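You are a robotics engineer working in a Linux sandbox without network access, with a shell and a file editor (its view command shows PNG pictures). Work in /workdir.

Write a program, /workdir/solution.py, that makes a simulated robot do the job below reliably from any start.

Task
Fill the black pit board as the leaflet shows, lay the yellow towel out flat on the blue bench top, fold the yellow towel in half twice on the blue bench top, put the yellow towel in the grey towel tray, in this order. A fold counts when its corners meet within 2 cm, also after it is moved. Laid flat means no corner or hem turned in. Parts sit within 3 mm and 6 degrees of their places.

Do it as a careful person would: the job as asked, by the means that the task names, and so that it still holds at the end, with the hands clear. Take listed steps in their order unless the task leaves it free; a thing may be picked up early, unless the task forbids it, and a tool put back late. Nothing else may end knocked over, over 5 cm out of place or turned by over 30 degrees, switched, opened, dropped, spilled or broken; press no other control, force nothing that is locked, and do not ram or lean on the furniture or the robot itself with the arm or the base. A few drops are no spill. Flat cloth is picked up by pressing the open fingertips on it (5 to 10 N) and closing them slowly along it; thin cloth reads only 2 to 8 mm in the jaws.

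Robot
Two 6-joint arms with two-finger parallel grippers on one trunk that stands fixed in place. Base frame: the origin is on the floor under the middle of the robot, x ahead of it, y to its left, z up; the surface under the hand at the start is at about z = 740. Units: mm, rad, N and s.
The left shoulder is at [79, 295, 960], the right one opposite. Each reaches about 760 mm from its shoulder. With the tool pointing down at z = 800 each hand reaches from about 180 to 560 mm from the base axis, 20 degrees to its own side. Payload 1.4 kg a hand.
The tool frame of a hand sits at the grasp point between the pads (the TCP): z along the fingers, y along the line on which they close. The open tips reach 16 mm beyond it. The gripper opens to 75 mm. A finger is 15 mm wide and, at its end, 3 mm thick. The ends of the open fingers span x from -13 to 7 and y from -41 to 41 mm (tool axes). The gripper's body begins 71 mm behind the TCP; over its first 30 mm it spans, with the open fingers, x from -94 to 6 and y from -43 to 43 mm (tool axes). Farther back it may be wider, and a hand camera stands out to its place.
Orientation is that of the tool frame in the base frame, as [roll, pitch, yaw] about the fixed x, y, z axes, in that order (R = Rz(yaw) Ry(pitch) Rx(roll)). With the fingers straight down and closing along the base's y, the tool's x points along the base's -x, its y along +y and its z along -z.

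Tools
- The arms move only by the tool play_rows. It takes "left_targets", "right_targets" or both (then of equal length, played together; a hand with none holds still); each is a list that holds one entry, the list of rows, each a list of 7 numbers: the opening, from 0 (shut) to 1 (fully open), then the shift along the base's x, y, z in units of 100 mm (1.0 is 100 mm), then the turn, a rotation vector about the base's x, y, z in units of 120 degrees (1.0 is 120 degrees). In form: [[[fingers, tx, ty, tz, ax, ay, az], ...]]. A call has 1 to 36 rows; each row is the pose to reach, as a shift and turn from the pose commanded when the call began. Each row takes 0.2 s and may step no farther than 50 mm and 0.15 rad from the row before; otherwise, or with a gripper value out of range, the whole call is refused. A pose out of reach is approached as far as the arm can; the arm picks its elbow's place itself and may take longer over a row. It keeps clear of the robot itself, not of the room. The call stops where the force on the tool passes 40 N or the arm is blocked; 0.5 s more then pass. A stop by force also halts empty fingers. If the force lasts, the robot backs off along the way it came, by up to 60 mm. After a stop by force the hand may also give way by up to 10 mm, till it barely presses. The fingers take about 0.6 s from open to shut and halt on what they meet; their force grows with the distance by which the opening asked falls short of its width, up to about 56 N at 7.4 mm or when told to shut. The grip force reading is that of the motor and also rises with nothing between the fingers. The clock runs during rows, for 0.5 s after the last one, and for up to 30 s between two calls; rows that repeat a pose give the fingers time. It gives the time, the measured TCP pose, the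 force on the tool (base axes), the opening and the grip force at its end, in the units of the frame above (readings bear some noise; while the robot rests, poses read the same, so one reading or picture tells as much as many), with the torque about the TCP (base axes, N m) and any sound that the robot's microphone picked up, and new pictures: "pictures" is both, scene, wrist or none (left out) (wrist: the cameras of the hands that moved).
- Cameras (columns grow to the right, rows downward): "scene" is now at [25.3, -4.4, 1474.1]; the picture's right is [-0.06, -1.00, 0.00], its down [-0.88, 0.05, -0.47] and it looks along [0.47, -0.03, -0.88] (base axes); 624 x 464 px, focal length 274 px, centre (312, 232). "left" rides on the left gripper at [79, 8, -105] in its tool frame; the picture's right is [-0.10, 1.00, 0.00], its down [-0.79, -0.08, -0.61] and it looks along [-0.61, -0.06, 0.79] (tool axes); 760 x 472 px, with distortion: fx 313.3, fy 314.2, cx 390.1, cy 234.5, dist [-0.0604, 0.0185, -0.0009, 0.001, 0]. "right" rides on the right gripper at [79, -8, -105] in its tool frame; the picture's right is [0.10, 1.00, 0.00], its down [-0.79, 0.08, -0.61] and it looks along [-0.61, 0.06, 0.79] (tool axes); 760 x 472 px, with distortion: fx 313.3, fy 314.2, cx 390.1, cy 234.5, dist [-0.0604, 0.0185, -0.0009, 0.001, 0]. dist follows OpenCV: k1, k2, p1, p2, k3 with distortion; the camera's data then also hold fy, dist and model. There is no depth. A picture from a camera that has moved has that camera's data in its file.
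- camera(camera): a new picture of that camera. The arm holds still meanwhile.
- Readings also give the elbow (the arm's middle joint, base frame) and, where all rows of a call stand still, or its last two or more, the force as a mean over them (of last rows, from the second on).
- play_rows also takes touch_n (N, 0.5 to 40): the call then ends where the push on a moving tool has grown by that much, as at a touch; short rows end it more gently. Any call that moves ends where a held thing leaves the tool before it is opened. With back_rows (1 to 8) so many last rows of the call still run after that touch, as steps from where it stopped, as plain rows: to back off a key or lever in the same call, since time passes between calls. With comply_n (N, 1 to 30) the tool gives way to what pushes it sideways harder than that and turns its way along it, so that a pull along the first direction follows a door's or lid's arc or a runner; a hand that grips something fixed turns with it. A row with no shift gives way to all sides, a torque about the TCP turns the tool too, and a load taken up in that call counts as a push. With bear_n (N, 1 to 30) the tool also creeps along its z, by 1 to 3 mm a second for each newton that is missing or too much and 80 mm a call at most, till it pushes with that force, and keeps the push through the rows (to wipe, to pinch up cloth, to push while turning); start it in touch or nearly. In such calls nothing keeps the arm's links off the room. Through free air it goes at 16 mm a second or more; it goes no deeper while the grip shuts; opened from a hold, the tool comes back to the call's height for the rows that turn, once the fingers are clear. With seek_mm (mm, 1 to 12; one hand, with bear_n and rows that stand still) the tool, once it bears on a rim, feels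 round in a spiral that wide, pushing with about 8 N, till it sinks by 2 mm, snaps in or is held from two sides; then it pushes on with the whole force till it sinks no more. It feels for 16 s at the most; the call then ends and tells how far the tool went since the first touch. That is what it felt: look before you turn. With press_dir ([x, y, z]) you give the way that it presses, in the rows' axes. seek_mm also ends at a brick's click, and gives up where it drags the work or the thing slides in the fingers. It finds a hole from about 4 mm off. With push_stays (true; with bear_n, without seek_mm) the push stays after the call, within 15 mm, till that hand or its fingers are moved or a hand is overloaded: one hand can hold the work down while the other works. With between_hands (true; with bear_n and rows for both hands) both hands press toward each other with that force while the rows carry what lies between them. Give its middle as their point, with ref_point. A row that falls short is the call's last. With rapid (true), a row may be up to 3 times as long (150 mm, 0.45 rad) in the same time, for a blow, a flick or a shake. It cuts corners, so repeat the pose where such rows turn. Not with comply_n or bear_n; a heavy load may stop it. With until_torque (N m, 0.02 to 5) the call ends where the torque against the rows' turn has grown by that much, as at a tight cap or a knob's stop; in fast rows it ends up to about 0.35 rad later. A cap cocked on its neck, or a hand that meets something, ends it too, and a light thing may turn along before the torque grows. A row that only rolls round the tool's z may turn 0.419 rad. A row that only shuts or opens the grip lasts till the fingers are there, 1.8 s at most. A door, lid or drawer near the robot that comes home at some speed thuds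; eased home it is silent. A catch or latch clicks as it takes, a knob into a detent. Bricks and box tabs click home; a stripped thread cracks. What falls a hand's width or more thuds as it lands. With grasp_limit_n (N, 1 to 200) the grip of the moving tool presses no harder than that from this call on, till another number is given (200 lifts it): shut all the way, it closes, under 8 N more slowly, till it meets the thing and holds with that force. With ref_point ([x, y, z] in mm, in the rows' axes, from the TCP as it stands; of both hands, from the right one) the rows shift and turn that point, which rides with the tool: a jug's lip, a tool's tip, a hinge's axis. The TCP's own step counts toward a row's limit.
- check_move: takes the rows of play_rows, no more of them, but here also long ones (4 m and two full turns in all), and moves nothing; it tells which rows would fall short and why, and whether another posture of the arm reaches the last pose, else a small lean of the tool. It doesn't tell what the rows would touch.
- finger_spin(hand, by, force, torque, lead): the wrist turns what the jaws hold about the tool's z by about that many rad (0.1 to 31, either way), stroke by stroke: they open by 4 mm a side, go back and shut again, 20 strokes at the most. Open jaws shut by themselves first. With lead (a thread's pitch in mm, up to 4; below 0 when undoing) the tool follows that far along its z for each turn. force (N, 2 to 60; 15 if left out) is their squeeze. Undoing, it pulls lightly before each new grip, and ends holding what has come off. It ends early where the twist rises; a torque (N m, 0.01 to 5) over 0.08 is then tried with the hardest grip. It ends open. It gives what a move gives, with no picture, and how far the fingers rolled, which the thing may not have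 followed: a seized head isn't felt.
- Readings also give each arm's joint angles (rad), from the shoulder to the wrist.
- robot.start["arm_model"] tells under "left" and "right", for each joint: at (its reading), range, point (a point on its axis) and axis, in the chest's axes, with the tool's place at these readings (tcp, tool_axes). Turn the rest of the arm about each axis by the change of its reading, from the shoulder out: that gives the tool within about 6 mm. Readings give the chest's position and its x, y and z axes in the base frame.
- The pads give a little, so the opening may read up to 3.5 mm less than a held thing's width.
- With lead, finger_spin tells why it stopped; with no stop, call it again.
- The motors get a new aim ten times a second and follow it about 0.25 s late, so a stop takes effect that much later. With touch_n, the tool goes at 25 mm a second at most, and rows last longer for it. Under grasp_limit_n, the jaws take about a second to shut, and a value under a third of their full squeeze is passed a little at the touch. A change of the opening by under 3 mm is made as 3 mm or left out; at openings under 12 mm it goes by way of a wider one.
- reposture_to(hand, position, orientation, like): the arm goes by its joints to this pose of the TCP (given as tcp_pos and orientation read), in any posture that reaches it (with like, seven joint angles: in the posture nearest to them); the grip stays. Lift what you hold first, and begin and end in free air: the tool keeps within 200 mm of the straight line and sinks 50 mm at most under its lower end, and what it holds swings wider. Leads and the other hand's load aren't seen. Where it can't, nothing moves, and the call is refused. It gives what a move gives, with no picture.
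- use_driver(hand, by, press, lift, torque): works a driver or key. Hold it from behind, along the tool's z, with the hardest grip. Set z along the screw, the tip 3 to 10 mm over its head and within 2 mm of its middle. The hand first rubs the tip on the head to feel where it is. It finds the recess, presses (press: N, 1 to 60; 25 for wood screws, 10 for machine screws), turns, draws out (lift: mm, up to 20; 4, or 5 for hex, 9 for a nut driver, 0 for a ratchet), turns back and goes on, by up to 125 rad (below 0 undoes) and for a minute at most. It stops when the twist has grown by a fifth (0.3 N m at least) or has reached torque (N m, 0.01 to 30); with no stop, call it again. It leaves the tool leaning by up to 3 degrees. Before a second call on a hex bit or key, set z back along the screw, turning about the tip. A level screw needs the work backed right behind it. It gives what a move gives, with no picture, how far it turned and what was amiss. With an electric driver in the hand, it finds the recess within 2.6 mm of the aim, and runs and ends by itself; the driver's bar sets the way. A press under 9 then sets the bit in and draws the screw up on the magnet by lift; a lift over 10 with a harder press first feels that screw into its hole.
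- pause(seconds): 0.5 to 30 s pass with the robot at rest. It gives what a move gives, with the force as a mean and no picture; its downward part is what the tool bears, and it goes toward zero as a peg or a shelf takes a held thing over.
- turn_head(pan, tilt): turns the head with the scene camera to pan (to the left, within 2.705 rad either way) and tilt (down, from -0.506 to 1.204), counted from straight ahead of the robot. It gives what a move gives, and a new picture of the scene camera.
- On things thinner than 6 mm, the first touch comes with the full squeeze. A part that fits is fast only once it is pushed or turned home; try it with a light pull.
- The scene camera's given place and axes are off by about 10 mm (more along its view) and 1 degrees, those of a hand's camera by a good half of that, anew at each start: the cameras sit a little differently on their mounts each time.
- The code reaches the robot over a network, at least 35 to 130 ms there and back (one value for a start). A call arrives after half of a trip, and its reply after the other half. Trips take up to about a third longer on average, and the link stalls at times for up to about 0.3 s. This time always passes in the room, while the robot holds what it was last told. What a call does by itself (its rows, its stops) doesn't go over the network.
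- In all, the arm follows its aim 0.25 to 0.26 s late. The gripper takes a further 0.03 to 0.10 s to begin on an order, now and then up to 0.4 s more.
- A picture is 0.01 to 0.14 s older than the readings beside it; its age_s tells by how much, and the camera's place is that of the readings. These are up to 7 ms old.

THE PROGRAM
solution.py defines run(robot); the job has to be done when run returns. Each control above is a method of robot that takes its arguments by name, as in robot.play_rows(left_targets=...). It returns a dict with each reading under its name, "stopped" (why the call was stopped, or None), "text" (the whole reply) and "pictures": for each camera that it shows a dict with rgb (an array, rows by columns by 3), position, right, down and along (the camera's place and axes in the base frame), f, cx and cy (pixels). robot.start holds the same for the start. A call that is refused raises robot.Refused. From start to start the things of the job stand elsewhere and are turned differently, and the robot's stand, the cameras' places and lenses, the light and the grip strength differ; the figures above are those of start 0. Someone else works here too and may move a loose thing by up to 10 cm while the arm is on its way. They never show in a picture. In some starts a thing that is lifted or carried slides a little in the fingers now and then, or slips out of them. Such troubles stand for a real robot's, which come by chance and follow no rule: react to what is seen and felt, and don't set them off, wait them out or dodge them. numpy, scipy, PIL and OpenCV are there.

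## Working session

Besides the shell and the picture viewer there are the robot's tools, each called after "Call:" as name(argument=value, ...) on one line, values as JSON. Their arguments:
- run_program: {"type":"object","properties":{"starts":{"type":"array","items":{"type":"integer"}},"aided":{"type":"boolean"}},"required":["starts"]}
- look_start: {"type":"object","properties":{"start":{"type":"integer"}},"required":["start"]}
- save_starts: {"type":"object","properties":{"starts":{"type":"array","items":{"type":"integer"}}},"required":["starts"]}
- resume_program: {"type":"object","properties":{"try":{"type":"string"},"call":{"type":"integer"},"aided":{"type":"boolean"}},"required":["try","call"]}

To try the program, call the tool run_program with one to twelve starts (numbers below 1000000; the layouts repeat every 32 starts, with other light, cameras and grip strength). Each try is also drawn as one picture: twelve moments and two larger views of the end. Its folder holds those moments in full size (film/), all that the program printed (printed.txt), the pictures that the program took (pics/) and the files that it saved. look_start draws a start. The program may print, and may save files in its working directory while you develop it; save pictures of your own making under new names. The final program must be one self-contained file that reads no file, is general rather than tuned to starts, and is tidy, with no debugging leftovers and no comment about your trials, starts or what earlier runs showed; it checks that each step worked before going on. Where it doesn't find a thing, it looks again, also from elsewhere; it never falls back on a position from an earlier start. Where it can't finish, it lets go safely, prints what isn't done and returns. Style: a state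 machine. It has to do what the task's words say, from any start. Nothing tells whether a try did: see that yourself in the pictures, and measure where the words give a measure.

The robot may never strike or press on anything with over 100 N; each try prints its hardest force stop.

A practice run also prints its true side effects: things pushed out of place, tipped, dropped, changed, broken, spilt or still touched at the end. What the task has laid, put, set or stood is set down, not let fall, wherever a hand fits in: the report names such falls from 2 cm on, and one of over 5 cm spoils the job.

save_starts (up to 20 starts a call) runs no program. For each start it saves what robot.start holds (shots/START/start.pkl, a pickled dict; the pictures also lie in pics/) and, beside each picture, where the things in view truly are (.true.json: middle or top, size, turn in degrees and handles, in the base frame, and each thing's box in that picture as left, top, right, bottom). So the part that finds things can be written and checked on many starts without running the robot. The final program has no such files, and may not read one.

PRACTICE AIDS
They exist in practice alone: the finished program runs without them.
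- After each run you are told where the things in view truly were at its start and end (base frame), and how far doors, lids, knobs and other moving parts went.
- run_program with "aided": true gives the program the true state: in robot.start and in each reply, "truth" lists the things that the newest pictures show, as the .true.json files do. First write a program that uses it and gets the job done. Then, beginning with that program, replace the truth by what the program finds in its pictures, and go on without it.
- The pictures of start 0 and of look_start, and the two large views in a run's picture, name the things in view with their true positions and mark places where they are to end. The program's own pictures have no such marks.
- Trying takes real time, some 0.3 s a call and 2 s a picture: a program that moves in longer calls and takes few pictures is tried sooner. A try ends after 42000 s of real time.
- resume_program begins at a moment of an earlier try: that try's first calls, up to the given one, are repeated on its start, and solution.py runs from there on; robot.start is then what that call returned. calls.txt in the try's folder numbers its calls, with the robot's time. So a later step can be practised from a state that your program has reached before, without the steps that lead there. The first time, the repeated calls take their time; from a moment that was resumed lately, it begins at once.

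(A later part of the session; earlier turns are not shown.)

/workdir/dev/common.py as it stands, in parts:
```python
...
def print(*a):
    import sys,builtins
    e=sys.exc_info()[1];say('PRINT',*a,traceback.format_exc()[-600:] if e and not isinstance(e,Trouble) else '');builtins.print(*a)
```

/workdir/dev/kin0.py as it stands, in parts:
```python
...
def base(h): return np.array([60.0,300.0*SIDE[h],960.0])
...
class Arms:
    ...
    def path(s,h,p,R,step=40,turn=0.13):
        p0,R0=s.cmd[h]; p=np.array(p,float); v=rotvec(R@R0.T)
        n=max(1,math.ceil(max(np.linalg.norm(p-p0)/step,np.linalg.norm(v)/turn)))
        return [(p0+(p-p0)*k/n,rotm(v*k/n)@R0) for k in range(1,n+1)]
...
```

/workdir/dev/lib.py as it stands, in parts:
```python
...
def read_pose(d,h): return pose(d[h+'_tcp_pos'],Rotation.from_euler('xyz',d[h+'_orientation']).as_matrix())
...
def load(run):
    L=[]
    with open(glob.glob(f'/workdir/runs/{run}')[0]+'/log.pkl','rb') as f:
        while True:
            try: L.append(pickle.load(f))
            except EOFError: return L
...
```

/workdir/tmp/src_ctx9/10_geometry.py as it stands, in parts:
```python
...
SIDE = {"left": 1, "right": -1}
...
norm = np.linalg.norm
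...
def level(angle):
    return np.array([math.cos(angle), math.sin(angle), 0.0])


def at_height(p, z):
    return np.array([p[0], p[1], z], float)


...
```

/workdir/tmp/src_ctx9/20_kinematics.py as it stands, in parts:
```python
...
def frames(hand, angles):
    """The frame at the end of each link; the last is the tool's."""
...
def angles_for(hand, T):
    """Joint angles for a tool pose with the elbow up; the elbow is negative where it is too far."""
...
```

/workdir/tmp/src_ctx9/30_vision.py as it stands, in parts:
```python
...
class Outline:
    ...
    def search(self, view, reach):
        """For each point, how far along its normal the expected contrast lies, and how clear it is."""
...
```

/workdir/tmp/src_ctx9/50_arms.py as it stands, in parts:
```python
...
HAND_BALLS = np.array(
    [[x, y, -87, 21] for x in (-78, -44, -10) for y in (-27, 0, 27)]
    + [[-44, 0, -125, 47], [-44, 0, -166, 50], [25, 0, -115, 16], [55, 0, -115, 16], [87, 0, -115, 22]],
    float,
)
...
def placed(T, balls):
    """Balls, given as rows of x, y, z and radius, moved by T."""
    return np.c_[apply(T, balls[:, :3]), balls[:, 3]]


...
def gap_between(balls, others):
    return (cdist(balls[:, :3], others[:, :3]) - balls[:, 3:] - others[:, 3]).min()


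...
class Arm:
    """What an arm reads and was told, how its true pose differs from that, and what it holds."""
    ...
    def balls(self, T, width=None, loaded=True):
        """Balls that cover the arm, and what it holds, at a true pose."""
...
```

```bash
cd /workdir; cat src/70_parts.py
```

```text
# ---------------------------------------------------------------- handling the parts

PAD = np.array([-1.5, 0.0, 9.5])
PLAY = 12.0
SQUEEZE = 45
LEANS = range(-20, 41, 10)


Style = collections.namedtuple("Style", "lean skew roll grip", defaults=(0, 0, 0))
Style.__doc__ = "How to take a part: the hand's lean, turn off the part's axis and roll about it; which grip of a pen."


def holding(point, heading, lean, floor=-math.inf, roll=0.0, width=0.0):
    """The tool pose with the pads at a point, or as near over it as the fingertips stay above a floor."""
    T = pose(point, rz(heading) @ rx(roll) @ ry(math.pi - lean)) @ pose(-PAD)
    lowest = apply(T, [[x, y * width / 2, 16.2] for x in (-5.5, 6.5) for y in (-1, 1)])[:, 2].min()
    return shifted(T, UP * max(0.0, floor - lowest))


def grasps(part, T, style):
    """Tool poses for taking a part that rests at T."""
    turn = part.spot(T)[1] + rad(style.skew)
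    if isinstance(part, Pen):
        point = apply(T, [0, 0, part.grips[style.grip]])
        return [holding(point, turn, rad(style.lean), point[2] - part.width / 2 + 1.5, rad(style.roll), part.width)]
    headings = turn + np.radians(np.arange(90, 450, 60 if part.period < rad(90) else 20))
    return [holding(T[:3, 3], heading, rad(style.lean), T[2, 3] + part.flange + 2) for heading in headings]


def makeshift_styles(part):
    """All ways to take a part just to move it, and what each costs."""
    if isinstance(part, Pen):
        styles = itertools.product((-15, 0, 15, 30), (0, 180), (0, -12, 12, -22, 22, -32, 32), (0, 1))
    else:
        styles = itertools.product(range(-45, 46, 5), (0, -15, 15, 30))
    styles = [Style(*style) for style in styles]
    return {s: abs(s.lean - 15) / 30 + abs(wrap(s.skew, 180)) / 15 + abs(s.roll) / 10 for s in styles}


def resting_hold(part, style):
    """A part's pose in the hand that has taken it off the bench."""
    T = part.at([0, 0], 0)
    return inv(grasps(part, T, style)[0]) @ T


def upright_hold(part, lean, side=1):
    """A part's pose in the hand that seats it. A pen is gripped across its clip's direction."""
    if isinstance(part, Pen):
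        return inv(holding([0, 0, part.grips[1]], side * rad(90), rad(lean)))
    return resting_hold(part, Style(lean))


def hands_apart(part, giving, taking):
    """The gap between two hands that hold one part so."""
    return gap_between(*(placed(inv(hold), hand_balls(part.width + 2 * PLAY)) for hold in (giving, taking)))


def fitting_styles(part, leans):
    """The ways to take a part after which it can be seated with one of these leans, and what each costs."""
    if isinstance(part, Ring):
        return {Style(lean): cost for lean, cost in leans.items()}
    styles = {}
    for style in [Style(lean, skew) for lean in LEANS for skew in (0, 180)]:
        gaps = {lean: hands_apart(part, resting_hold(part, style), upright_hold(part, lean)) for lean in leans}
        styles[style] = abs(style.lean - 15) / 20 + min(leans[lean] + crowding(gaps[lean]) for lean in leans)
    return styles


class Handler:
    """Takes the parts off the bench and seats them on the board."""

    def __init__(self, mover):
        self.mover, self.rig, self.scene, self.arms = mover, mover.rig, mover.scene, mover.arms

    def handiest(self, arm, choices, clearance, width, rise):
        """The best of some (cost, tool pose, ...) choices that the arm can come down to from `rise` above."""

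        def tightness(choice):
            return crowding(min(clearance(shifted(choice[1], UP * z), width, True, False) for z in (0, rise / 2, rise)))

        choices = [(c[0] + max(strain(arm, c[1]), strain(arm, shifted(c[1], UP * rise))), *c[1:]) for c in choices]
        return least_costly(choices, tightness)

    def seating(self, arm, part, hold):
        """The best (cost, tool pose, the part's pose on the board) for a part that is held so, or None."""
        board, choices = self.scene.board, []
        taken = [other.seat[:3, 3] for other in self.scene.seated()]
        for seat, turn in itertools.product(part.seats, range(0, 360, 15)):
            if all(norm(seat - other) > 10 for other in taken):
                place = pose(seat, rz(rad(turn)))
                unlike = isinstance(part, Ring) and abs(wrap(rad(turn), part.period)) > 0.01
                far_first = 8 - norm(apply(board.T, seat) - shoulder(arm.hand)) / 100
                choices.append((0.8 * unlike + far_first, board.T @ place @ inv(hold), place))
        return self.handiest(arm, choices, self.mover.room(arm, part, other=False), part.width + 9, part.depth + 22)

    def seating_leans(self, part):
        """The arm that is to seat a part, and what each lean of its hand costs there."""
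        for arm in self.by_nearness(self.scene.board.middle()):
            seatings = {lean: self.seating(arm, part, upright_hold(part, lean)) for lean in LEANS}
            costs = {lean: best[0] + abs(lean - 15) / 20 for lean, best in seatings.items() if best}
            if costs:
                return arm, costs
        raise Trouble(f"the place of the {part.name} is out of reach")

    def by_nearness(self, point):
        return sorted(self.arms.values(), key=lambda arm: norm(point - shoulder(arm.hand)))

    def best_grasp(self, arm, part, styles, T=None, but=()):
        """The best (cost, tool pose, style) for taking a part, given what each style costs later, or None."""
        choices = [
            (cost + arm.distance(G) / 6, G, style)
            for style, cost in styles.items()
            for G in grasps(part, part.T if T is None else T, style)
        ]
        return self.handiest(arm, choices, self.mover.room(arm, part, *but, other=False), part.width + PLAY, 40)

    def is_covered(self, part):
        """Whether the towel lies on a part, or so near it that the fingers would catch the cloth."""

        def can_take(*but):
            return any(self.best_grasp(arm, part, makeshift_styles(part), but=but) for arm in self.arms.values())

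        return self.scene.covers(part) or not can_take() and can_take(self.scene.heap)

    def recognise(self, view, part, close=False):
        """Update a resting part's pose from a hand's picture; tells whether it was seen."""
        fit = resting_fit(view.among(self.scene.things(part)), part, part.T)
        if not close and (fit.share < 0.75 or fit.count < 30):
            other = self.scene.find(view, part, part.spot()[0], least=0.45)
            fit = other if other and other.share > fit.share else fit
        if fit.share < 0.4 or fit.count < 25:
            return False
        part.T = fit.T
        return True

    def confirm(self, part, first):
        """Get a close look at a resting part, with a certain arm if that can; tells whether it is there."""
        for arm, distances in ((first, (230, 280, 340)), (first, (400, 330, 460)), (self.mover.other(first), (300, 400))):
            view = self.mover.look_at(arm, part.middle(), distances)
            if view and self.recognise(view, part):
                return True
        part.T = None
        return False

    def locate(self, part, first):
        """Tells whether a part rests where it was seen or, failing that, anywhere else on the bench."""
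        if part.T is not None and self.confirm(part, first):
            return True
        middle = self.scene.bench.T[1, 3]
        spots = [np.array([x, middle + y, BENCH]) for x in (200, 520) for y in (420, 140, -140, -420)]
        for spot in sorted(spots, key=lambda spot: abs(spot[1] - first.T[1, 3]) + spot[0]):
            view = self.mover.look_at(self.by_nearness(spot)[0], spot, (380, 320, 460))
            fit = view and self.scene.find(view, part, least=0.45)
            if fit:
                part.T = fit.T
                if self.confirm(part, first):
                    return True
        return False

    def inspect(self, part, first):
        if not self.locate(part, first):
            raise Trouble(f"the {part.name} is nowhere to be seen")

    def picker(self, part):
        """The arm that is to take a part off the bench; a pen changes hands before it is seated."""
        seater = self.seating_leans(part)[0]
        return self.mover.other(seater) if isinstance(part, Pen) else seater

    def fetch(self, part):
        """Get a part that has been located into the hand that is to seat it; gives that arm."""
        (seater, leans), picker = self.seating_leans(part), self.picker(part)
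        styles = fitting_styles(part, leans)
        if not self.best_grasp(picker, part, styles):
            self.bring_nearer(part, picker, styles)
        self.pick(picker, part, styles)
        if picker.width > part.width + 1.5:
            raise Trouble(f"the {part.name} does not sit square in the jaws")
        if picker is not seater:
            self.hand_over(picker, seater, leans)
        return seater

    def bring_nearer(self, part, picker, styles):
        """Move a part to where it can be taken in one of the styles."""
        anyhow = makeshift_styles(part)
        for arm in self.by_nearness(part.middle()):
            if self.best_grasp(arm, part, anyhow):
                self.pick(arm, part, anyhow)
                self.put_aside(arm, lambda T: self.best_grasp(picker, part, styles, T))
                return self.inspect(part, picker)
        raise Trouble(f"the {part.name} cannot be taken where it lies")

    def hover(self, arm, part, styles):
        """Get over a resting part and see that it is still there; gives the pose for taking it."""
        for _ in range(4):
            best = self.best_grasp(arm, part, styles)
            if not best:
                raise Trouble(f"the {part.name} cannot be taken where it lies")
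            self.mover.travel(arm, shifted(best[1], UP * 40), margin=20)
            if self.recognise(self.rig.hand_view(arm), part, close=True):
                grasp = min(grasps(part, part.T, best[2]), key=lambda G: strides(G, best[1]))
                if norm(grasp[:3, 3] - best[1][:3, 3]) < 16 and strides(grasp, best[1]) < 4.5:
                    return grasp
            else:
                self.inspect(part, arm)
        raise Trouble(f"the {part.name} does not keep still")

    def pick(self, arm, part, styles):
        """Take a part off the bench in one of the styles."""
        arm.opening = part.width + PLAY + 8
        grasp = self.hover(arm, part, styles)
        arm.opening = part.width + PLAY
        self.rig.settle({arm: shifted(grasp, UP * 22)}, tries=1)
        self.rig.settle({arm: shifted(grasp, UP * 6)}, tries=1, speed=0.3)
        self.rig.settle({arm: grasp}, within=1.5, tries=2, speed=0.2)
        self.take(arm, part)
        self.rig.lift([arm], 25)
        self.check_hold(arm)

    def take(self, arm, part):
        """Shut the jaws on a part, which they set square between them."""
        self.rig.grip({arm: 0}, grasp_limit_n=SQUEEZE)
        hold = inv(arm.T) @ part.T
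        axis = hold[:3, 2]
        hold = pose(hold[:3, 3], rotm(np.cross(axis, unit(axis * [1, 0, 1]))) @ hold[:3, :3])
        gripped = apply(hold, [0, 0, (PAD - hold[:3, 3]) @ hold[:3, 2]])
        arm.held, arm.hold = part, shifted(hold, [0, -gripped[1], 0])
        self.check_hold(arm)

    def check_hold(self, arm):
        part = arm.held
        part.T = arm.T @ arm.hold
        if not part.width - 5 < arm.width < part.width + 6.5:
            arm.held, part.T = None, part.at(*part.spot())
            raise Trouble(f"the {part.name} is not in the jaws")

    def refit_hold(self, arm, view):
        """Measure how the part sits in the jaws."""
        part, fits = arm.held, []
        view, pad = view.among(self.scene.things(part)), arm.T @ pose(PAD)
        solids = [moved(solid, pose(-PAD) @ arm.hold) for solid in part.solids]
        for shift, tip in ((0, 0), (5, 0), (0, 8), (0, -8)):
            T = pad @ pose([0, 0, shift], ry(rad(tip)))
            fits.append(Fit([view], solids, T, [3, 0.5, 3, 1, 5, 1], pad, (14, 8, 5, 3, 2), BENCH_BLUE))
            if fits[-1].share > 0.8:
                break
        best = max(fits, key=lambda fit: fit.count)
        if best.share > 0.5 and best.count > 25:
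            arm.hold = inv(arm.T) @ best.T @ pose(-PAD) @ arm.hold
        self.check_hold(arm)

    def meeting(self, giver, taker, leans):
        """The best (cost, giver's pose, taker's pose, taker's hold) for passing a pen on, low over the bench."""
        part, choices = giver.held, []
        backs = {giver: pose([0, 0, -50]), taker: pose([0, 0, -part.clear - 12])}
        holds = [(cost, upright_hold(part, lean, side)) for lean, cost in leans.items() for side in (1, -1)]
        holds = [(cost + crowding(hands_apart(part, giver.hold, hold), 1.0), hold) for cost, hold in holds]
        turns = Rotation.random(1500, random_state=0).as_matrix()
        turns = turns[turns[:, 2, 2] < 0.2]
        places = itertools.cycle(itertools.product((300, 370), (-120, -40, 40), (830, 870, 930, 1000)))
        for R, place in zip(turns, places):
            G = pose(place, R)
            own = strain(giver, G) + (place[2] - 830) / 60 + giver.distance(G) / 8
            for cost, hold in sorted(holds, key=lambda entry: entry[0])[:4] if own < 10 else ():
                T = G @ giver.hold @ inv(hold)
                apart = strain(taker, T @ backs[taker]) + strain(giver, G @ backs[giver])
                choices.append((own + cost + max(strain(taker, T), apart), G, T, hold))
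        rooms = {arm: self.mover.room(arm, other=False) for arm in (giver, taker)}

        def tightness(choice):
            G, T, wide = choice[1], choice[2], part.width + 2 * PLAY
            around = [rooms[a](P @ back, wide) for a, P in ((giver, G), (taker, T)) for back in (pose(), backs[a])]
            arms = gap_between(giver.balls(G, wide, False), taker.balls(T, wide))
            return crowding(min(around) - 12) + crowding(arms, 1.0)

        return least_costly(choices, tightness)

    def hand_over(self, giver, taker, leans):
        """Pass a pen to the other hand, which takes it from its upper end."""
        part = giver.held
        self.refit_hold(giver, self.rig.hand_view(giver))
        best = self.meeting(giver, taker, leans)
        if not best:
            raise Trouble(f"the hands cannot meet to pass the {part.name}")
        hold, taker.opening = best[3], part.width + 2 * PLAY
        self.mover.travel(giver, best[1], margin=20)
        self.refit_hold(giver, self.rig.hand_view(giver))
        self.mover.travel(taker, part.T @ inv(hold) @ pose([0, 0, -part.clear - 12]), margin=20)
        for back in (part.clear - 25, 20, 0):
            self.check_hold(giver)
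            view = self.rig.hand_view(taker).among(self.scene.things(part) + gripper(giver.T, giver.width))
            guess = slide(view, part.solids, [part.T], 30, BENCH_BLUE)[:1] or [(0, part.T)]
            fit = Fit([view], part.solids, guess[0][1], [4, 4, 4, 1.5, 1.5, 1.5], part.T, behind=BENCH_BLUE)
            part.T = fit.T if fit.share > 0.5 and fit.count > 25 else part.T
            self.rig.settle({taker: part.T @ inv(hold) @ pose([0, 0, -back])}, 1.5, 1 if back else 2, 0.3)
        self.take(taker, part)
        self.rig.grip({giver: part.width + 2 * PLAY}, grasp_limit_n=200)
        giver.held = None
        self.rig.straight({giver: giver.T @ pose([0, 0, -50])}, 0.5)
        self.check_hold(taker)
        self.mover.step_aside(giver)

    def lower(self, arm, goal):
        """Let the held part down in steps, as the soft joints lag; gives how far above the goal it stays."""
        for _ in range(8):
            height = arm.T[2, 3] - goal[2, 3]
            if height < 1.5 or arm.force[2] > 5:
                break
            self.rig.settle({arm: shifted(goal, UP * max(height - 14, -1.5))}, tries=1, speed=0.2)
        return arm.T[2, 3] - goal[2, 3]

    def let_go(self, arm, rise):
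        part, arm.held = arm.held, None
        self.rig.grip({arm: part.width + 9}, grasp_limit_n=200)
        self.rig.settle({arm: shifted(arm.T, UP * rise)}, within=10, tries=2)

    def put_aside(self, arm, suits=lambda T: True):
        """Set the part in the jaws down on a free spot of the bench; a pen as flat as the hand allows."""
        part, choices = arm.held, []
        low, high = self.scene.bounds()
        slants = (0, 20, 40, 60) if isinstance(part, Pen) else (0,)
        for x, y, turn, slant in itertools.product(range(250, 480, 45), range(-280, 281, 70), range(0, 360, 30), slants):
            if x > low[0] + part.radius + 15 and low[1] + 100 < y < high[1] - 100:
                T = part.at([x, y], rad(turn))
                if isinstance(part, Pen):
                    T = T @ pose(R=ry(rad(-slant)) @ rz(-bearing(arm.hold[2, :2])))
                choices.append((abs(x - 340) / 100 + abs(y) / 150 + slant / 2, T @ inv(arm.hold), T))
        clearance, things = self.mover.room(arm, other=False), self.scene.obstacles(part)

        def tightness(choice):
            room = min(clearance(choice[1], part.width + 9, True, False), gap(placed(choice[2], part.balls), things) - 25)
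            return crowding(room) if room < 3 or suits(choice[2]) else math.inf

        choices = [(c + max(strain(arm, G), strain(arm, shifted(G, UP * 40))), G, T) for c, G, T in choices]
        best = least_costly(choices, tightness)
        if not best:
            raise Trouble(f"there is no free spot for the {part.name}")
        self.mover.travel(arm, shifted(best[1], UP * 25), margin=20)
        self.lower(arm, best[1])
        part.T = part.at(*part.spot(best[2]))
        self.let_go(arm, 50)

    def sight_seat(self, arm):
        """Look at the board and at the part in the jaws, in one picture; tells whether the board was seen."""
        view = self.rig.hand_view(arm)
        self.check_hold(arm)
        fit = self.mover.refit_board(view, reach=0) or self.mover.refit_board(view, reach=50)
        if fit:
            self.scene.board.T = fit.T
        if isinstance(arm.held, Ring):
            self.refit_hold(arm, view)
        return fit is not None

    def over_seat(self, arm, place, height):
        return self.scene.board.T @ shifted(place, UP * height) @ inv(arm.hold)

    def approach_seat(self, arm):
        """Carry the part in the jaws to above its place, wherever the board is by then; gives that place."""
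        part, board = arm.held, self.scene.board
        for _ in range(4):
            best = self.seating(arm, part, arm.hold)
            if not best:
                raise Trouble(f"the {part.name} cannot be seated as it is held")
            self.mover.travel(arm, self.over_seat(arm, best[2], part.depth + 40), margin=20)
            if not self.sight_seat(arm):
                self.mover.find_board(arm)
            elif norm(part.T[:2, 3] - (board.T @ best[2])[:2, 3]) < 20:
                return best[2]
        raise Trouble("the board does not keep still")

    def insert(self, arm, place, feel):
        """Line the part up over its place and let it down, feeling round if need be; tells whether it went home."""
        part = arm.held
        for height in (14, 9, 7, 7, 7):
            self.rig.settle({arm: self.over_seat(arm, place, part.depth + height)}, tries=1, speed=0.35)
            if not self.sight_seat(arm):
                return False
            miss = (inv(self.scene.board.T @ place) @ part.T)[:3, 3] - UP * part.depth
            if norm(miss[:2]) < 1.0 and miss[2] < 13:
                break
        home = self.over_seat(arm, place, 0)
        if self.lower(arm, home) > part.leeway and feel:
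            self.rig.press([arm], 6, 2, seek_mm=5)
            self.rig.ease_off(arm)
            self.lower(arm, home)
        self.check_hold(arm)
        return arm.T[2, 3] - home[2, 3] < part.leeway

    def seat(self, arm):
        """Set the part in the jaws on its peg or into its tube, and let go.

        A pen is seen end on, so its slant in the jaws is unsure: each attempt allows for another.
        """
        part, hold = arm.held, arm.hold
        for attempt, slant in enumerate((0, 2.3, -2.3, 4.6, -4.6)):
            if isinstance(part, Pen):
                arm.hold = pose(PAD, ry(rad(slant))) @ pose(-PAD) @ hold
            place = self.approach_seat(arm)
            if self.insert(arm, place, attempt > 0 and isinstance(part, Ring)):
                part.seat = place
                return self.let_go(arm, part.clear)
            self.rig.lift([arm], part.depth + 20)
        raise Trouble(f"the {part.name} did not go home")

    def at_home(self, view, part):
        """How much of a seated part's outline shows where it should; None if too little of it is in sight."""
        view = view.among(self.scene.things(part))
        crisp = [solid for solid in part.solids if not solid.shiny]
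        fit = Fit([view], crisp, part.T, [1, 1, 1, 2, 2, 20], reaches=(4, 3, 2), behind=BENCH_BLUE)
        return fit.share if len(fit.edges[0][3]) > 14 else None

    def astray(self, parts):
        """Those of the parts, thought seated, that no view of the board shows in their places."""
        board, doubts = self.scene.board, {part: [] for part in parts}
        arm = self.by_nearness(board.middle())[0]
        self.mover.find_board(arm)
        seen_from = []
        for T in self.mover.viewpoints(arm, board.middle(), (260, 320, 380), margin=50):
            if doubts and len(seen_from) < 4 and all(strides(T, other) > 4 for other in seen_from):
                seen_from.append(T)
                self.mover.travel(arm, T)
                view = self.rig.hand_view(arm)
                fit = self.mover.refit_board(view)
                if fit:
                    board.T = fit.T
                    shares = {part: self.at_home(view, part) for part in doubts}
                    doubts = {part: doubts[part] + [s] * (s is not None) for part, s in shares.items() if (s or 0) < 0.4}
        return [part for part, shares in doubts.items() if len(shares) > 1]
```

```bash
cd /workdir; grep -h -B1 -E 'Setback' runs/036_start*/log.txt | grep -v '^--' | grep -c .; for s in 320 323 325 328 337 340 350; do grep -B2 'arm was stopped' runs/036_start$s/log.txt | cut -c1-170 | sed "s/^/$s /" | grep -v PRINT; done; grep -h -E 'stop:' runs/036_start32[05]/log.txt | cut -c1-150 | head
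```

```text
82
320  128  46.8 #32 calib left [ 3.9  5.   5.   3.4 11.5  4.7] [-14.6   1.4   3.9] [494.3 282.5 740. ] []
320  141  51.8 #34   stop: stopped in row 16 (left hand): the force on the tool passed its limit at 76 N (the readings are from after the stop); the commanded pose is now the
320  141  51.8 #34 confirm TROUBLE the arm was stopped on its way
320  141  51.8 #34 locate TROUBLE the arm was stopped on its way
323 1067 335.7 #283 pick r w11.0 hold [-26.   -0.   21.8] tilt 70.3
323 1072 337.7 #285   stop: stopped in row 6 (right hand): the held thing left the tool; the commanded pose is now the measured one
323 1072 337.7 #285 hand_over TROUBLE the arm was stopped on its way
323 1072 337.7 #285 seat_part TROUBLE the arm was stopped on its way
328  305  96.4 #69 pick l w35.1 hold [ 3.1  0.  24.5] tilt -19.7
328  313  98.6 #70   stop: stopped in row 6 (left hand): the held thing left the tool; the commanded pose is now the measured one
328  313  98.6 #70 seat TROUBLE the arm was stopped on its way
328  313  98.6 #70 seat_part TROUBLE the arm was stopped on its way
337  187  62.7 #42 pick l w35.3 hold [ 1.  0. 24.] tilt -9.9
337  194  64.7 #43   stop: stopped in row 5 (left hand): the held thing left the tool; the commanded pose is now the measured one
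337  194  64.7 #43 seat TROUBLE the arm was stopped on its way
337  194  64.7 #43 seat_part TROUBLE the arm was stopped on its way
340  771 202.3 #129   stop: stopped in row 15 (left hand): the held thing left the tool; the commanded pose is now the measured one
340  771 202.3 #129 put_aside TROUBLE the arm was stopped on its way
340  771 202.3 #129 recover TROUBLE the arm was stopped on its way
340 --
340 1485 410.4 #301 pick r w13.4 hold [27.6 -0.   5.5] tilt -100.0
340 1492 412.1 #303   stop: stopped in row 4 (right hand): the held thing left the tool; the commanded pose is now the measured one
340 1492 412.1 #303 hand_over TROUBLE the arm was stopped on its way
340 1492 412.1 #303 seat_part TROUBLE the arm was stopped on its way
350  185  63.3 #45 pick l w35.1 hold [ 6.6  0.  23.3] tilt -30.1
350  192  65.5 #46   stop: stopped in row 7 (left hand): the held thing left the tool; the commanded pose is now the measured one
350  192  65.5 #46 seat TROUBLE the arm was stopped on its way
350  192  65.5 #46 seat_part TROUBLE the arm was stopped on its way
 141  51.8 #34   stop: stopped in row 16 (left hand): the force on the tool passed its limit at 76 N (the readings are from after the stop); the comma
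1687 439.2 #353   stop: stopped in row 2 (left hand): the held thing left the tool; the commanded pose is now the measured one
1561 403.7 #336   stop: stopped in row 2 (right hand): the held thing left the tool; the commanded pose is now the measured one
3497 640.9 #431   stop: stopped in row 4 (right hand): the force on the tool passed its limit at 40 N (the readings are from after the stop); the comm
```

```bash
cd /workdir; sed -i 's/\bSQUEEZE\b/SQUEEZING/' src/80_towel.py; cat >> dev/build.sh <<'E'
grep -hoE '^(def |class )?[A-Za-z_]+( =|\(|:)' src/[0-9]*.py | sed -E 's/^(def|class) //; s/( =|\(|:)//' | sort | uniq -d | sed 's/^/DUPLICATE /'
E
sed -n 110,223p src/60_moving.py; python - <<'P'
exec(open('/workdir/dev/lib.py').read())
L=load('036_start320')
for n in (32,33,34):
    c,k,r,st=L[n-1];print(n,c,len(k.get('left_targets',[[]])[0]),r.get('left_tcp_pos'),r.get('left_orientation'),r.get('left_ft_force'),r.get('left_elbow'),r.get('right_tcp_pos'),r.get('left_joint angles'))
print(L[33][2]['text'][:700])
print([(t['name'],t.get('centre') or t.get('top')) for c,k,r,s in L[:34] for t in r.get('truth',[]) if 'bench' in t['name'] or 'leaf' in t['name'] or 'red wheel' in t['name']][-5:])
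P
```

```text
    def park(self):
        """Raise both arms out of the head's sight."""
        ways = {arm: self.way(arm, parked(hand), 25) for hand, arm in self.arms.items()}
        count = max(len(way) for way in ways.values())
        ways = {arm: [pose_along([arm.T] + way, s) for s in np.linspace(0, len(way), count + 1)[1:]] for arm, way in ways.items()}
        if self.rig.play(ways, trust=0.5):
            raise Trouble("the arms were stopped on their way up")

    def viewpoints(self, arm, target, distances, leans=(-20, 0, 15, 30, 45), margin=30):
        """Poses from which the hand's camera sees a point, the handiest first."""
        clearance, choices = self.room(arm, other=False), []
        for k, distance in enumerate(distances):
            for lean, heading in itertools.product(leans, range(-160, 161, 20)):
                T = tool(target, rad(heading), rad(lean))
                T = shifted(T, -T[:3, :3] @ (arm.mount[:3, 3] + distance * SIGHT_LINE))
                angles = arm.angles_at(T)
                if angles[2] > 0.85 and arm.leeway(T) > 0.08:
                    choices.append((arm.distance(T) + abs(lean - 15) / 30 + abs(angles[5]) + k, T))
        for _, T in sorted(choices, key=lambda choice: choice[0]):
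            eye = apply(T, arm.mount[:3, 3])
            blocked = first_hit(self.scene.things(), eye, unit(target - eye)[None])[0][0] < norm(target - eye) - 60
            if not blocked and clearance(T) > margin:
                yield T

    def look_at(self, arm, target, distances, **options):
        """A picture of a point from the hand's camera, or None where the arm cannot get a view."""
        for T in self.viewpoints(arm, target, distances, **options):
            self.travel(arm, T)
            return self.rig.hand_view(arm)
        return None

    def refit_board(self, view, spread=(6, 6, 5, 1.2, 1.2, 1.2), reach=30):
        """The board's outline in a hand's picture, starting from where it was last seen."""
        board, view = self.scene.board, view.among(self.scene.things(self.scene.board, *self.scene.seated()))
        solids = board.solids + [moved(s, part.seat) for part in self.scene.seated() for s in part.solids]
        guesses = [board.T]
        if reach:
            tries = [board.T @ pose([0, 0, z], rz(rad(a))) for a, z in ((0, 0), (-4, 0), (4, 0), (0, 14), (0, -14))]
            guesses = [T for _, T in slide(view, solids, tries, reach, BENCH_BLUE)[:1]]
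        fits = [Fit([view], solids, T, spread, board.T, (10, 6, 4, 3, 2), BENCH_BLUE) for T in guesses]
        return fits[0] if fits and fits[0].share > 0.6 and fits[0].count > 50 else None

    def find_board(self, first):
        """Find the board again from farther off; gives the view that shows it."""
        board = self.scene.board
        for arm, distances in ((first, (340, 400, 280)), (self.other(first), (400, 480, 560))):
            view = self.look_at(arm, board.middle(), distances, margin=50)
            fit = view and self.refit_board(view, (40, 40, 8, 2, 2, 10), 60)
            if view and not fit:
                fit = self.scene.find(view, board, board.spot()[0], least=0.5)
            if fit:
                board.T = fit.T
                return view
        raise Trouble("the board is not to be seen")


# ---------------------------------------------------------------- calibration


def find_mount(rig, arm):
    """Where the hand's camera really sits, from the outline of the fingers in its picture."""
    view = rig.hand_view(arm)
    view.T, view.things = CAMERA_MOUNT[arm.hand], []
    solids = [moved(s, pose([0, side * arm.width / 2, 0])) for side in (1, -1) for s in FINGERS[side]] + PALM
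    guesses = [pose(-view.T[:3, 2] * d) for d in range(-30, 36, 5)]
    guess = pose(slide(view, solids, guesses, 50, ANY_BACKDROP)[0][1][:3, 3])
    fit = Fit([view], solids, guess, [8, 8, 10, 0.3, 0.3, 0.3], pose(), (12, 8, 5, 3, 2), ANY_BACKDROP)
    if fit.share < 0.6:
        raise Trouble("the fingers are unclear in the hand's picture")
    arm.mount = inv(fit.T) @ view.T


def board_sightings(mover, arm, count=6):
    """See the board from poses that differ widely; (reading, board in the tool frame, weights) for each."""
    board = mover.scene.board
    poses = list(mover.viewpoints(arm, board.middle(), (290, 350, 420, 500, 580, 660), range(0, 76, 15), 60))
    angles = np.array([angles_for(arm.hand, T) for T in poses]) * [1.5, 1.5, 1, 1, 1, 0.5]
    nearness = np.array([np.clip(1.5 - norm(T[:3, 3] - board.middle()) / 500, 0.2, 1) for T in poses])
    chosen = [0]
    while len(chosen) < min(count + 3, len(poses)):
        chosen.append((cdist(angles, angles[chosen]).min(1) * nearness).argmax())
    planned, spare, sightings = chosen[:count], chosen[count:], []
    while planned:
        k = min(planned, key=lambda k: arm.distance(poses[k]))
        planned.remove(k)
        mover.travel(arm, poses[k], margin=60, rest=2)
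        fit = mover.refit_board(mover.rig.hand_view(arm), (40, 40, 40, 6, 6, 6), 90)
        if fit and fit.count > 100:
            weights = np.linalg.cholesky(inv(fit.cov / 4 + np.diag([0.3] * 3 + [0.001] * 3) ** 2)).T
            sightings.append((arm.read, inv(arm.T) @ fit.T, weights))
        elif spare:
            planned.append(spare.pop(0))
    if len(sightings) < 2:
        raise Trouble("the board was not seen well enough to calibrate the arm")
    return sightings


def calibrate(arm, sightings, board):
    """Find the joint offsets, the sag and the shift of an arm that make its sightings agree with the head's."""

    def residuals(x):
        arm.offsets, arm.sag, arm.shift = rad(2.5) * x[:6], rad(0.3) + rad(0.12) * x[6:9], [12, 9, 4] * x[9:12]
        twist, misses = pose(R=rotm(rad(0.25) * x[12:])), [x]
        for read, relative, weights in sightings:
            miss = weights @ offset(arm.true(read) @ twist @ relative, board.T)
            misses.append(miss / (1 + miss @ miss / 60) ** 0.25)
        return np.concatenate(misses)

    x = least_squares(residuals, np.zeros(15), max_nfev=25).x
    misses = residuals(x)[len(x) :]
    if np.median(abs(misses)) > 3:
        raise Trouble(f"the sightings of the {arm.hand} hand do not agree")
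    arm.mount = pose(R=rotm(rad(0.25) * x[12:])) @ arm.mount
    return misses
32 camera 0 None None None None None None
33 play_rows 10 [177.6, 303.1, 985.6] [3.032, 0.539, 2.93] [-0.2, -0.8, 0.8] [-138.9, 314.0, 1106.9] [298.1, -301.6, 1298.2] [0.072, -0.981, 0.0, 2.358, 1.218, 1.607, -0.12]
34 play_rows 16 [272.3, 367.5, 761.9] [-3.089, -0.161, -2.927] [-1.7, -0.2, 0.0] [201.9, 345.8, 1189.9] [298.5, -301.7, 1298.0] [-0.316, 0.513, 0.0, 2.203, 0.59, 1.536, -0.099]
time: 51.8
left_tcp_pos: [272.3, 367.5, 761.9]
left_orientation: [-3.089, -0.161, -2.927]
left_ft_force: [-1.7, -0.2, 0.0]
left_torque: [-0.02, -0.05, 0.06]
left_gripper_width: 75.0
left_finger_force: 0.1
left_joint angles: [-0.316, 0.513, 0.0, 2.203, 0.59, 1.536, -0.099]
left_elbow: [201.9, 345.8, 1189.9]
right_tcp_pos: [298.5, -301.7, 1298.0]
right_orientation: [1.896, 1.522, 1.918]
right_ft_force: [0.5, 0.5, 0.1]
right_torque: [-0.02, 0.03, -0.07]
right_gripper_width: 75.0
right_finger_force: 0.1
right_joint angles: [-0.101, -0.759, 0.0, 1.691, 0.653, 1.447, 0.045]
right_elbow: [-101.0, -283.9, 1152.0]
left joints allow a turn about the tool's z of: [1.92, -2.269]
chest position: [-0.0, -
[('red wheel nut', [306.0, 383.0, 750.0]), ('blue bench top', [548.0, 30.0, 740.0]), ('red wheel nut', [270.0, 281.0, 750.0]), ('red wheel nut', [306.0, 383.0, 750.0]), ('blue bench top', [548.0, 30.0, 740.0])]
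```

```bash
cd /workdir; python - <<'P'
exec(open('/workdir/dev/lib.py').read())
L=load('036_start320')
for n in (31,33,34):
    c,k,r,st=L[n-1]
    if 'left_targets' in k: print(n,'aim before',L[n-2][3]['left']['aim'][:3,3].round(),'rows',(np.array(k['left_targets'][0])[[0,len(k['left_targets'][0])//2,-1],1:]*[100,100,100,120,120,120]).round().tolist(),'read',r['left_tcp_pos'],r['time'])
print([l for l in L[32][2]['text'].split('\n') if ':' not in l[:22] or 'row' in l])
a=L[33][3]['left']['aim'];print(a[:3,3])
import re
for s in sorted(glob.glob('runs/036*')):
    L=load(os.path.basename(s));w=[]
    for n in range(len(L)-1):
        c,k,r,st=L[n]
        for h in SIDE:
            if h+'_targets' in k and not r['stopped'] and not k.get('bear_n'):
                row=np.array(k[h+'_targets'][0][-1]);goal=st[h]['aim'][:3,3]+row[1:4]*100;d=norm(goal-r[h+'_tcp_pos'])
                if d>45: w.append((n+1,h[0],int(d)))
    print(s[-3:],w)
P
```

```text
31 aim before [203. 386. 972.] rows [[-0.0, -10.0, 1.0, -1.0, 3.0, -0.0], [-21.0, -97.0, 5.0, 4.0, 7.0, 16.0], [-14.0, -114.0, 1.0, -3.0, -0.0, 20.0]] read [177.7, 303.0, 985.6] 46.8
33 aim before [188. 272. 973.] rows [[3.0, -7.0, 0.0, -2.0, -3.0, 2.0], [77.0, -25.0, 168.0, -11.0, -28.0, 3.0], [112.0, 12.0, 310.0, -1.0, -50.0, 0.0]] read [177.6, 303.1, 985.6] 47.9
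34 aim before [183. 287. 979.] rows [[10.0, 0.0, 20.0, -0.0, -4.0, 0.0], [147.0, 43.0, -65.0, -4.0, 7.0, 12.0], [58.0, 66.0, -285.0, -10.0, 46.0, 22.0]] read [272.3, 367.5, 761.9] 51.8
["left hand out of reach, approached as far as the arm can: row 1 (row 1: the arm would meet the robot's body; short by 8.0 mm and 0.07 rad)", "left joints allow a turn about the tool's z of: [0.873, 0.0]"]
[ 235.91  301.11 1137.68]
320 [(33, 'l', 325)]
321 [(23, 'l', 115), (25, 'l', 231), (27, 'l', 48)]
323 []
324 []
325 []
328 [(36, 'l', 63), (353, 'r', 78), (374, 'l', 45)]
329 [(27, 'l', 104), (29, 'l', 343), (31, 'l', 214), (33, 'l', 86)]
337 []
340 [(25, 'l', 115), (27, 'l', 233), (29, 'l', 111), (31, 'l', 55)]
342 []
347 []
350 [(320, 'r', 62), (321, 'r', 69), (340, 'l', 45)]
```

```bash
cd /workdir; python - <<'P'
exec(open('/workdir/dev/lib.py').read())
import re
for s in sorted(glob.glob('runs/036*')):
    L=load(os.path.basename(s))
    for n,(c,k,r,st) in enumerate(L):
        t=[l for l in r.get('text','').split('\n') if 'reach' in l or 'short' in l]
        if t:
            h='left' if t[0].startswith('left') else 'right';rows=k[h+'_targets'][0];goal=st[h]['aim'][:3,3]+np.array(rows[-1][1:4])*100
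            print(s[-3:],n+1,len(rows),'dt%.1f'%(r['time']-[x[2]['time'] for x in L[:n] if 'time' in x[2]][-1]),'from',st[h]['aim'][:3,3].round().astype(int).tolist(),'goal',goal.round().astype(int).tolist(),'read',np.round(r[h+'_tcp_pos']).astype(int).tolist(),t[0][0],re.sub('.*the arm can: ','',t[0])[:150],r['stopped'] and 'STOP')
P
grep -n "PLATFORM\b.*=\|HEAD_POLE.*=\|^DECK" -A1 src/40_models.py
```

```text
320 31 10 dt2.0 from [202, 386, 972] goal [188, 272, 973] read [178, 303, 986] l row 6 (row 6: the arm would meet the robot's body; short by 16.0 mm and 0.14 rad) None
320 33 10 dt1.1 from [183, 287, 979] goal [294, 299, 1290] read [178, 303, 986] l row 1 (row 1: the arm would meet the robot's body; short by 8.0 mm and 0.07 rad) None
321 21 11 dt2.6 from [280, 300, 1309] goal [270, 329, 973] read [272, 328, 980] l row 9 (row 9: the arm would meet the robot's body; short by 5.0 mm and 0.017 rad) None
321 23 7 dt1.0 from [271, 329, 976] goal [292, 215, 973] read [272, 328, 979] l row 1 (row 1: the arm would meet the robot's body; short by 8.0 mm and 0.052 rad) None
321 25 10 dt0.9 from [282, 272, 976] goal [497, 328, 927] read [272, 328, 979] l row 1 (row 1: the arm would meet the robot's body; short by 22.0 mm and 0.07 rad) None
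321 27 14 dt2.8 from [384, 328, 953] goal [214, 466, 1004] read [166, 472, 1002] l row 10 (row 10: joint 4 at its end (1 is at the shoulder); short by 16.0 mm and 0.035 rad) None
325 122 1 dt1.4 from [331, 1, 762] goal [331, 1, 762] read [336, -6, 769] l row 1 (row 1: the arm can't take that pose from this posture; short by 0.0 mm and 0.07 rad) None
328 34 13 dt3.3 from [291, 298, 1290] goal [248, 276, 855] read [257, 276, 863] l row 12 (row 12: the arm would meet the robot's body; short by 11.0 mm and 0.035 rad) None
328 36 12 dt1.7 from [252, 276, 859] goal [273, 286, 800] read [256, 277, 861] l row 1 (row 1: the arm would meet the robot's body; short by 3.0 mm and 0.035 rad) None
328 353 15 dt3.0 from [287, -300, 1302] goal [276, -183, 803] read [329, -178, 862] r row 12 (row 12: the arm would meet the other arm; short by 10.0 mm and 0.035 rad) None
329 27 10 dt2.0 from [190, 255, 1007] goal [237, 395, 977] read [204, 297, 970] l row 5 (row 5: the arm would meet the robot's body; short by 32.0 mm and 0.122 rad) None
329 29 18 dt1.1 from [220, 346, 973] goal [540, 271, 908] read [204, 297, 970] l row 1 (row 1: the arm would meet the robot's body; short by 16.0 mm and 0.052 rad) None
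329 31 28 dt4.0 from [372, 284, 939] goal [504, 476, 936] read [312, 389, 977] l row 16 (row 16: joint 4 at its end (1 is at the shoulder); short by 4.0 mm and 0.052 rad) None
329 33 17 dt4.2 from [408, 433, 957] goal [286, 300, 1296] read [209, 262, 1308] l row 16 (row 16: the arm can't take that pose from this posture; short by 7.0 mm and 0.035 rad) None
340 25 7 dt1.1 from [247, 350, 971] goal [270, 236, 972] read [246, 350, 970] l row 1 (row 1: the arm would meet the robot's body; short by 9.0 mm and 0.052 rad) None
340 27 10 dt1.0 from [258, 293, 971] goal [475, 349, 924] read [246, 350, 970] l row 1 (row 1: the arm would meet the robot's body; short by 22.0 mm and 0.07 rad) None
340 29 13 dt3.0 from [361, 350, 947] goal [401, 493, 864] read [292, 485, 889] l row 11 (row 11: joint 6 at its end (1 is at the shoulder); short by 9.0 mm and 0.07 rad) None
342 31 17 dt3.8 from [501, 234, 952] goal [163, 282, 972] read [168, 269, 988] l row 14 (row 14: the arm would meet the robot's body; short by 4.0 mm and 0.017 rad) None
350 317 19 dt4.0 from [264, -297, 1318] goal [456, 75, 813] read [469, 65, 850] r row 17 (row 17: the arm would meet the other arm; short by 16.0 mm and 0.017 rad) None
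350 320 4 dt1.0 from [469, 65, 850] goal [456, 76, 788] read [470, 64, 848] r row 1 (row 1: the arm would meet the other arm; short by 7.0 mm and 0.0 rad) None
350 321 5 dt0.8 from [470, 64, 848] goal [456, 76, 779] read [468, 66, 847] r row 1 (row 1: the arm would meet the other arm; short by 8.0 mm and 0.0 rad) None
101:DECK = [block((-78, 161), (-426, 426), (867, 868), BLACK)]
102-SHOULDERS = [block((-200, 95), (side * 230, side * 520), (869, 960)) for side in (1, -1)]
103:PLATFORM = [block((-300, 172), (-440, 440), (798, 870)), block((-300, 120), (-200, 200), (0, 798))]
104:HEAD_POLE = [block((-90, 60), (-60, 60), (860, 1520))]
105-
```

```bash
cd /workdir; cat src/20_kinematics.py | sed -n 1,43p | grep -v '^$' | cut -c1-140 | head -30; cat > tmp/t3.py <<'P'
exec(open('/workdir/dev/lib.py').read())
import re
def dists(h,T):
    F=frames(h,angles_for(h,T));b=placed(T,HAND_BALLS);base,elbow=F[0][:3,3],F[1][:3,3]
    up=np.array([[*(base+s*(elbow-base)),0] for s in np.linspace(0,1,9)]);col=np.array([[*at_height(base-20*level(angles_for(h,T)[0]),z),0] for z in np.linspace(870,base[2],6)])
    return gap_between(b,up),gap_between(b,col),b[-1,:3].round().astype(int).tolist()
seen=set();ok=[]
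for s in sorted(glob.glob('runs/03[0-9]*')+glob.glob('runs/01[2-6]*')):
    if not os.path.exists(s+'/log.pkl'): continue
    L=load(os.path.basename(s))
    for n,(c,k,r,st) in enumerate(L):
        t=[l for l in r.get('text','').split('\n') if "robot's body" in l]
        for h in SIDE:
            if h+'_targets' in k:
                T=read_pose(r,h)
                if t and t[0].startswith(h):
                    key=(s,tuple((T[:3,3]/10).round()))
                    if key not in seen: seen.add(key);d=dists(h,T);print(s[5:],n+1,h[0],T[:3,3].round(),'up %.0f col %.0f'%d[:2],d[2],re.search(r'by (\S+) mm',t[0])[1])
                elif T[0,3]<330 and not t: ok.append(dists(h,T))
ok.sort(key=lambda d:min(d[:2]));print([(round(d[0]),round(d[1])) for d in ok[:25]])
P
python tmp/t3.py | cut -c1-330
```

```text
# ---------------------------------------------------------------- arm kinematics
UPPER_ARM, FOREARM, BEND = 264.0, math.hypot(60, 245), math.atan2(60, 245)
LINKS = np.array([[20, 0, 0], [0, 0, 264], [-60, 0, 245], [0, 0, 74.1], [0, 0, 0], [44, 0, 166.3]], float)
LOWEST = np.array([-1.9, -1.536, 0.3, -1.536, -1.536, -2.059])
HIGHEST = np.array([1.9, 2.059, 3.054, 1.536, 1.536, 2.059])
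def shoulder(hand):
    return np.array([60.0, 300.0 * SIDE[hand], 960.0])
def frames(hand, angles):
    """The frame at the end of each link; the last is the tool's."""
    T, result = pose(shoulder(hand)), []
    for turn, angle, link in zip((rz, ry, ry, ry, rx, rz), angles, LINKS):
        T = T @ pose(R=turn(angle)) @ pose(link)
        result.append(T)
    return result
def angles_for(hand, T):
    """Joint angles for a tool pose with the elbow up; the elbow is negative where it is too far."""
    wrist = apply(T, -LINKS[5]) - shoulder(hand)
    swing = bearing(wrist)
    M = rz(-swing) @ T[:3, :3]
    pitch = wrap(math.atan2(M[0, 2], M[2, 2]) - math.pi) + math.pi
    out = math.hypot(*wrist[:2]) - 20 - LINKS[3, 2] * math.sin(pitch)
    up = wrist[2] - LINKS[3, 2] * math.cos(pitch)
    cosine = (out**2 + up**2 - UPPER_ARM**2 - FOREARM**2) / (2 * UPPER_ARM * FOREARM)
    fold = math.acos(max(cosine, -1)) if cosine <= 1 else 0.0
    lift = math.atan2(out, up) - math.atan2(FOREARM * math.sin(fold), UPPER_ARM + FOREARM * math.cos(fold))
    elbow = fold + BEND if cosine <= 1 else 1 - cosine
    yaw = math.asin(min(1, max(-1, -M[1, 2])))
    return np.array([swing, lift, elbow, pitch - lift - fold - BEND, yaw, math.atan2(M[1, 0], M[1, 1])])
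def weight_torques(angles):
    """The torque of the arm's own weight on the shoulder, the elbow and the wrist (N m)."""
015_start186 12 r [ 234. -176.  976.] up 40 col 58 [126, -270, 993] 6.0
016_start1 23 l [264. 329. 980.] up 38 col 54 [121, 328, 996] 6.0
016_start33 21 l [271. 326. 988.] up 41 col 58 [127, 326, 995] 19.0
016_start65 23 l [269. 328. 979.] up 39 col 56 [125, 327, 994] 8.0
035_start278 31 l [173. 265. 993.] up 44 col 52 [31, 259, 1014] 7.0
035_start278 40 l [230. 322. 857.] up 38 col 58 [137, 320, 967] 8.0
036_start320 31 l [178. 303. 986.] up 27 col 61 [45, 319, 1039] 16.0
036_start321 21 l [272. 328. 980.] up 41 col 58 [128, 328, 992] 5.0
036_start328 34 l [257. 276. 863.] up 44 col 64 [143, 280, 952] 11.0
036_start329 27 l [204. 297. 970.] up 38 col 60 [77, 273, 1035] 32.0
036_start340 25 l [246. 350. 970.] up 32 col 48 [103, 349, 985] 9.0
036_start342 31 l [168. 269. 988.] up 42 col 50 [26, 263, 1011] 4.0
[(32, 48), (39, 55), (40, 57), (43, 62), (43, 61), (44, 62), (44, 89), (44, 62), (44, 90), (45, 90), (45, 54), (45, 90), (46, 103), (46, 66), (46, 65), (51, 60), (54, 102), (56, 110), (56, 74), (56, 132), (57, 75), (58, 75), (58, 76), (59, 77), (59, 79)]
```

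```bash
cd /workdir; python - <<'P'
exec(open('/workdir/dev/lib.py').read())
for run,n in (('036_start328',353),('036_start350',317),('036_start350',321)):
    L=load(run);r=L[n-1][2];A={h:Arm(h,r) for h in SIDE};B=[a.balls(a.read,44) for a in A.values()]
    D=cdist(B[0][:,:3],B[1][:,:3])-B[0][:,3:]-B[1][:,3];i,j=np.unravel_index(D.argmin(),D.shape);print(run,n,round(D.min()),B[0][i],B[1][j],len(B[0])-i,len(B[1])-j)
P
sed -e 's/np.float64(\([^)]*\))/\1/g; s/array(//g; s/  */ /g' runs/036_start347/log.txt | cut -d' ' -f4- | grep -v -E 'TROUBLE|sight_seat' | cut -c1-150 | head -48
```

```text
036_start328 353 48 [ 283.28  -27.15 1025.36   55.  ] [ 322.54 -132.15  972.13   21.  ] 2 18
036_start350 317 18 [ 548.42  138.43 1017.67   55.  ] [489.31  85.94 966.82  21.  ] 2 18
036_start350 321 13 [ 490.48  157.79 1018.33   55.  ] [489.01  87.33 963.35  21.  ] 3 18
#7 get_ready 
#19 calib right [1.5 2.8 1.2 2.1] [ 5.2 -2.9 -0.2] [562.3 479.6 740. ] ['valve tool']
#32 calib left [4.8 5.5 3.6 3.2 2.5 4.6] [ 9.4 -2.5 0.2] [562.3 479.6 740. ] ['valve tool']
#35 locate ('red wheel nut', [562., 339., 748.]), [561.0, 338.0, 750.0])
#42 pick l w35.2 hold [ 3.3 -0. 24.7] tilt -19.8
#51 lower (-0.0, [-1. , -0.9, 1.2]))
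#54 seat ('red wheel nut', ([-0.7, -0. , 10. ]), 0, [562.0, 479.0, 763.0], 2.0), 0.97, [('red', 0.9)])
#56 locate ('red wheel nut', [379., 325., 748.]), [382.0, 325.0, 750.0])
#63 PRINT Setback: the red wheel nut is not in the jaws. 
#66 recover 
#68 locate ('red wheel nut', [360., 331., 748.]), [362.0, 330.0, 750.0])
#75 pick l w35.4 hold [ 1. 0. 23.9] tilt -10.2
#88 lower (1.4, [ 0.3, -1.1, 2.8]))
#91 seat ('red wheel nut', ([-0.4, 0.9, 10. ]), 0, [562.0, 479.0, 763.0], 2.0), 0.96, [('red', 0.84), ('red', 1.0)])
#93 locate ('blue wheel nut', [290., 586., 750.]), [291.0, 585.0, 750.0])
#101 pick l w35.2 hold [ 9.5 0. 21.5] tilt -40.2
#115 lower (22.7, [-2.1, -0.5, 6. ]))
#116 PRINT Setback: the blue wheel nut cannot be seated as it is held. 
#122 lower (1.4, [-2.5, 0.2, 4.8]))
#125 put_aside 
#128 recover 
#130 locate ('blue wheel nut', [306., 468., 749.]), [308.0, 467.0, 750.0])
#136 PRINT Setback: the blue wheel nut is not in the jaws. 
#139 recover 
#141 locate ('blue wheel nut', [305., 471., 749.]), [307.0, 470.0, 750.0])
#149 pick l w35.2 hold [10.3 0. 22.6] tilt -40.5
#162 lower (0.4, [ 1. , 0.8, -0.7]))
#165 seat ('blue wheel nut', ([-0.4, -0.9, 10. ]), 0, [562.0, 479.0, 763.0], 2.0), 0.95, [('red', None), ('red', None), ('blu', 0.79)])
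#167 locate ('blue wheel nut', [302., 61., 749.]), [307.0, 58.0, 750.0])
#174 PRINT Setback: the blue wheel nut is not in the jaws. 
#177 recover 
#179 locate ('blue wheel nut', [302., 59., 749.]), [307.0, 57.0, 750.0])
#186 PRINT Setback: the blue wheel nut is not in the jaws. 
#189 recover 
#191 locate ('blue wheel nut', [302., 60., 749.]), [306.0, 59.0, 750.0])
#197 PRINT Setback: the blue wheel nut is not in the jaws. 
#200 recover 
#202 locate ('blue wheel nut', [302., 60., 749.]), [307.0, 59.0, 750.0])
#209 PRINT Setback: the blue wheel nut is not in the jaws. 
#212 recover 
#214 locate ('blue wheel nut', [303., 60., 749.]), [307.0, 58.0, 750.0])
#221 PRINT Setback: the blue wheel nut is not in the jaws. 
#223 PRINT Not done: the blue wheel nut is not on the board; the socket is not on the board; the valve tool is not on the board; the paint marker is n
```

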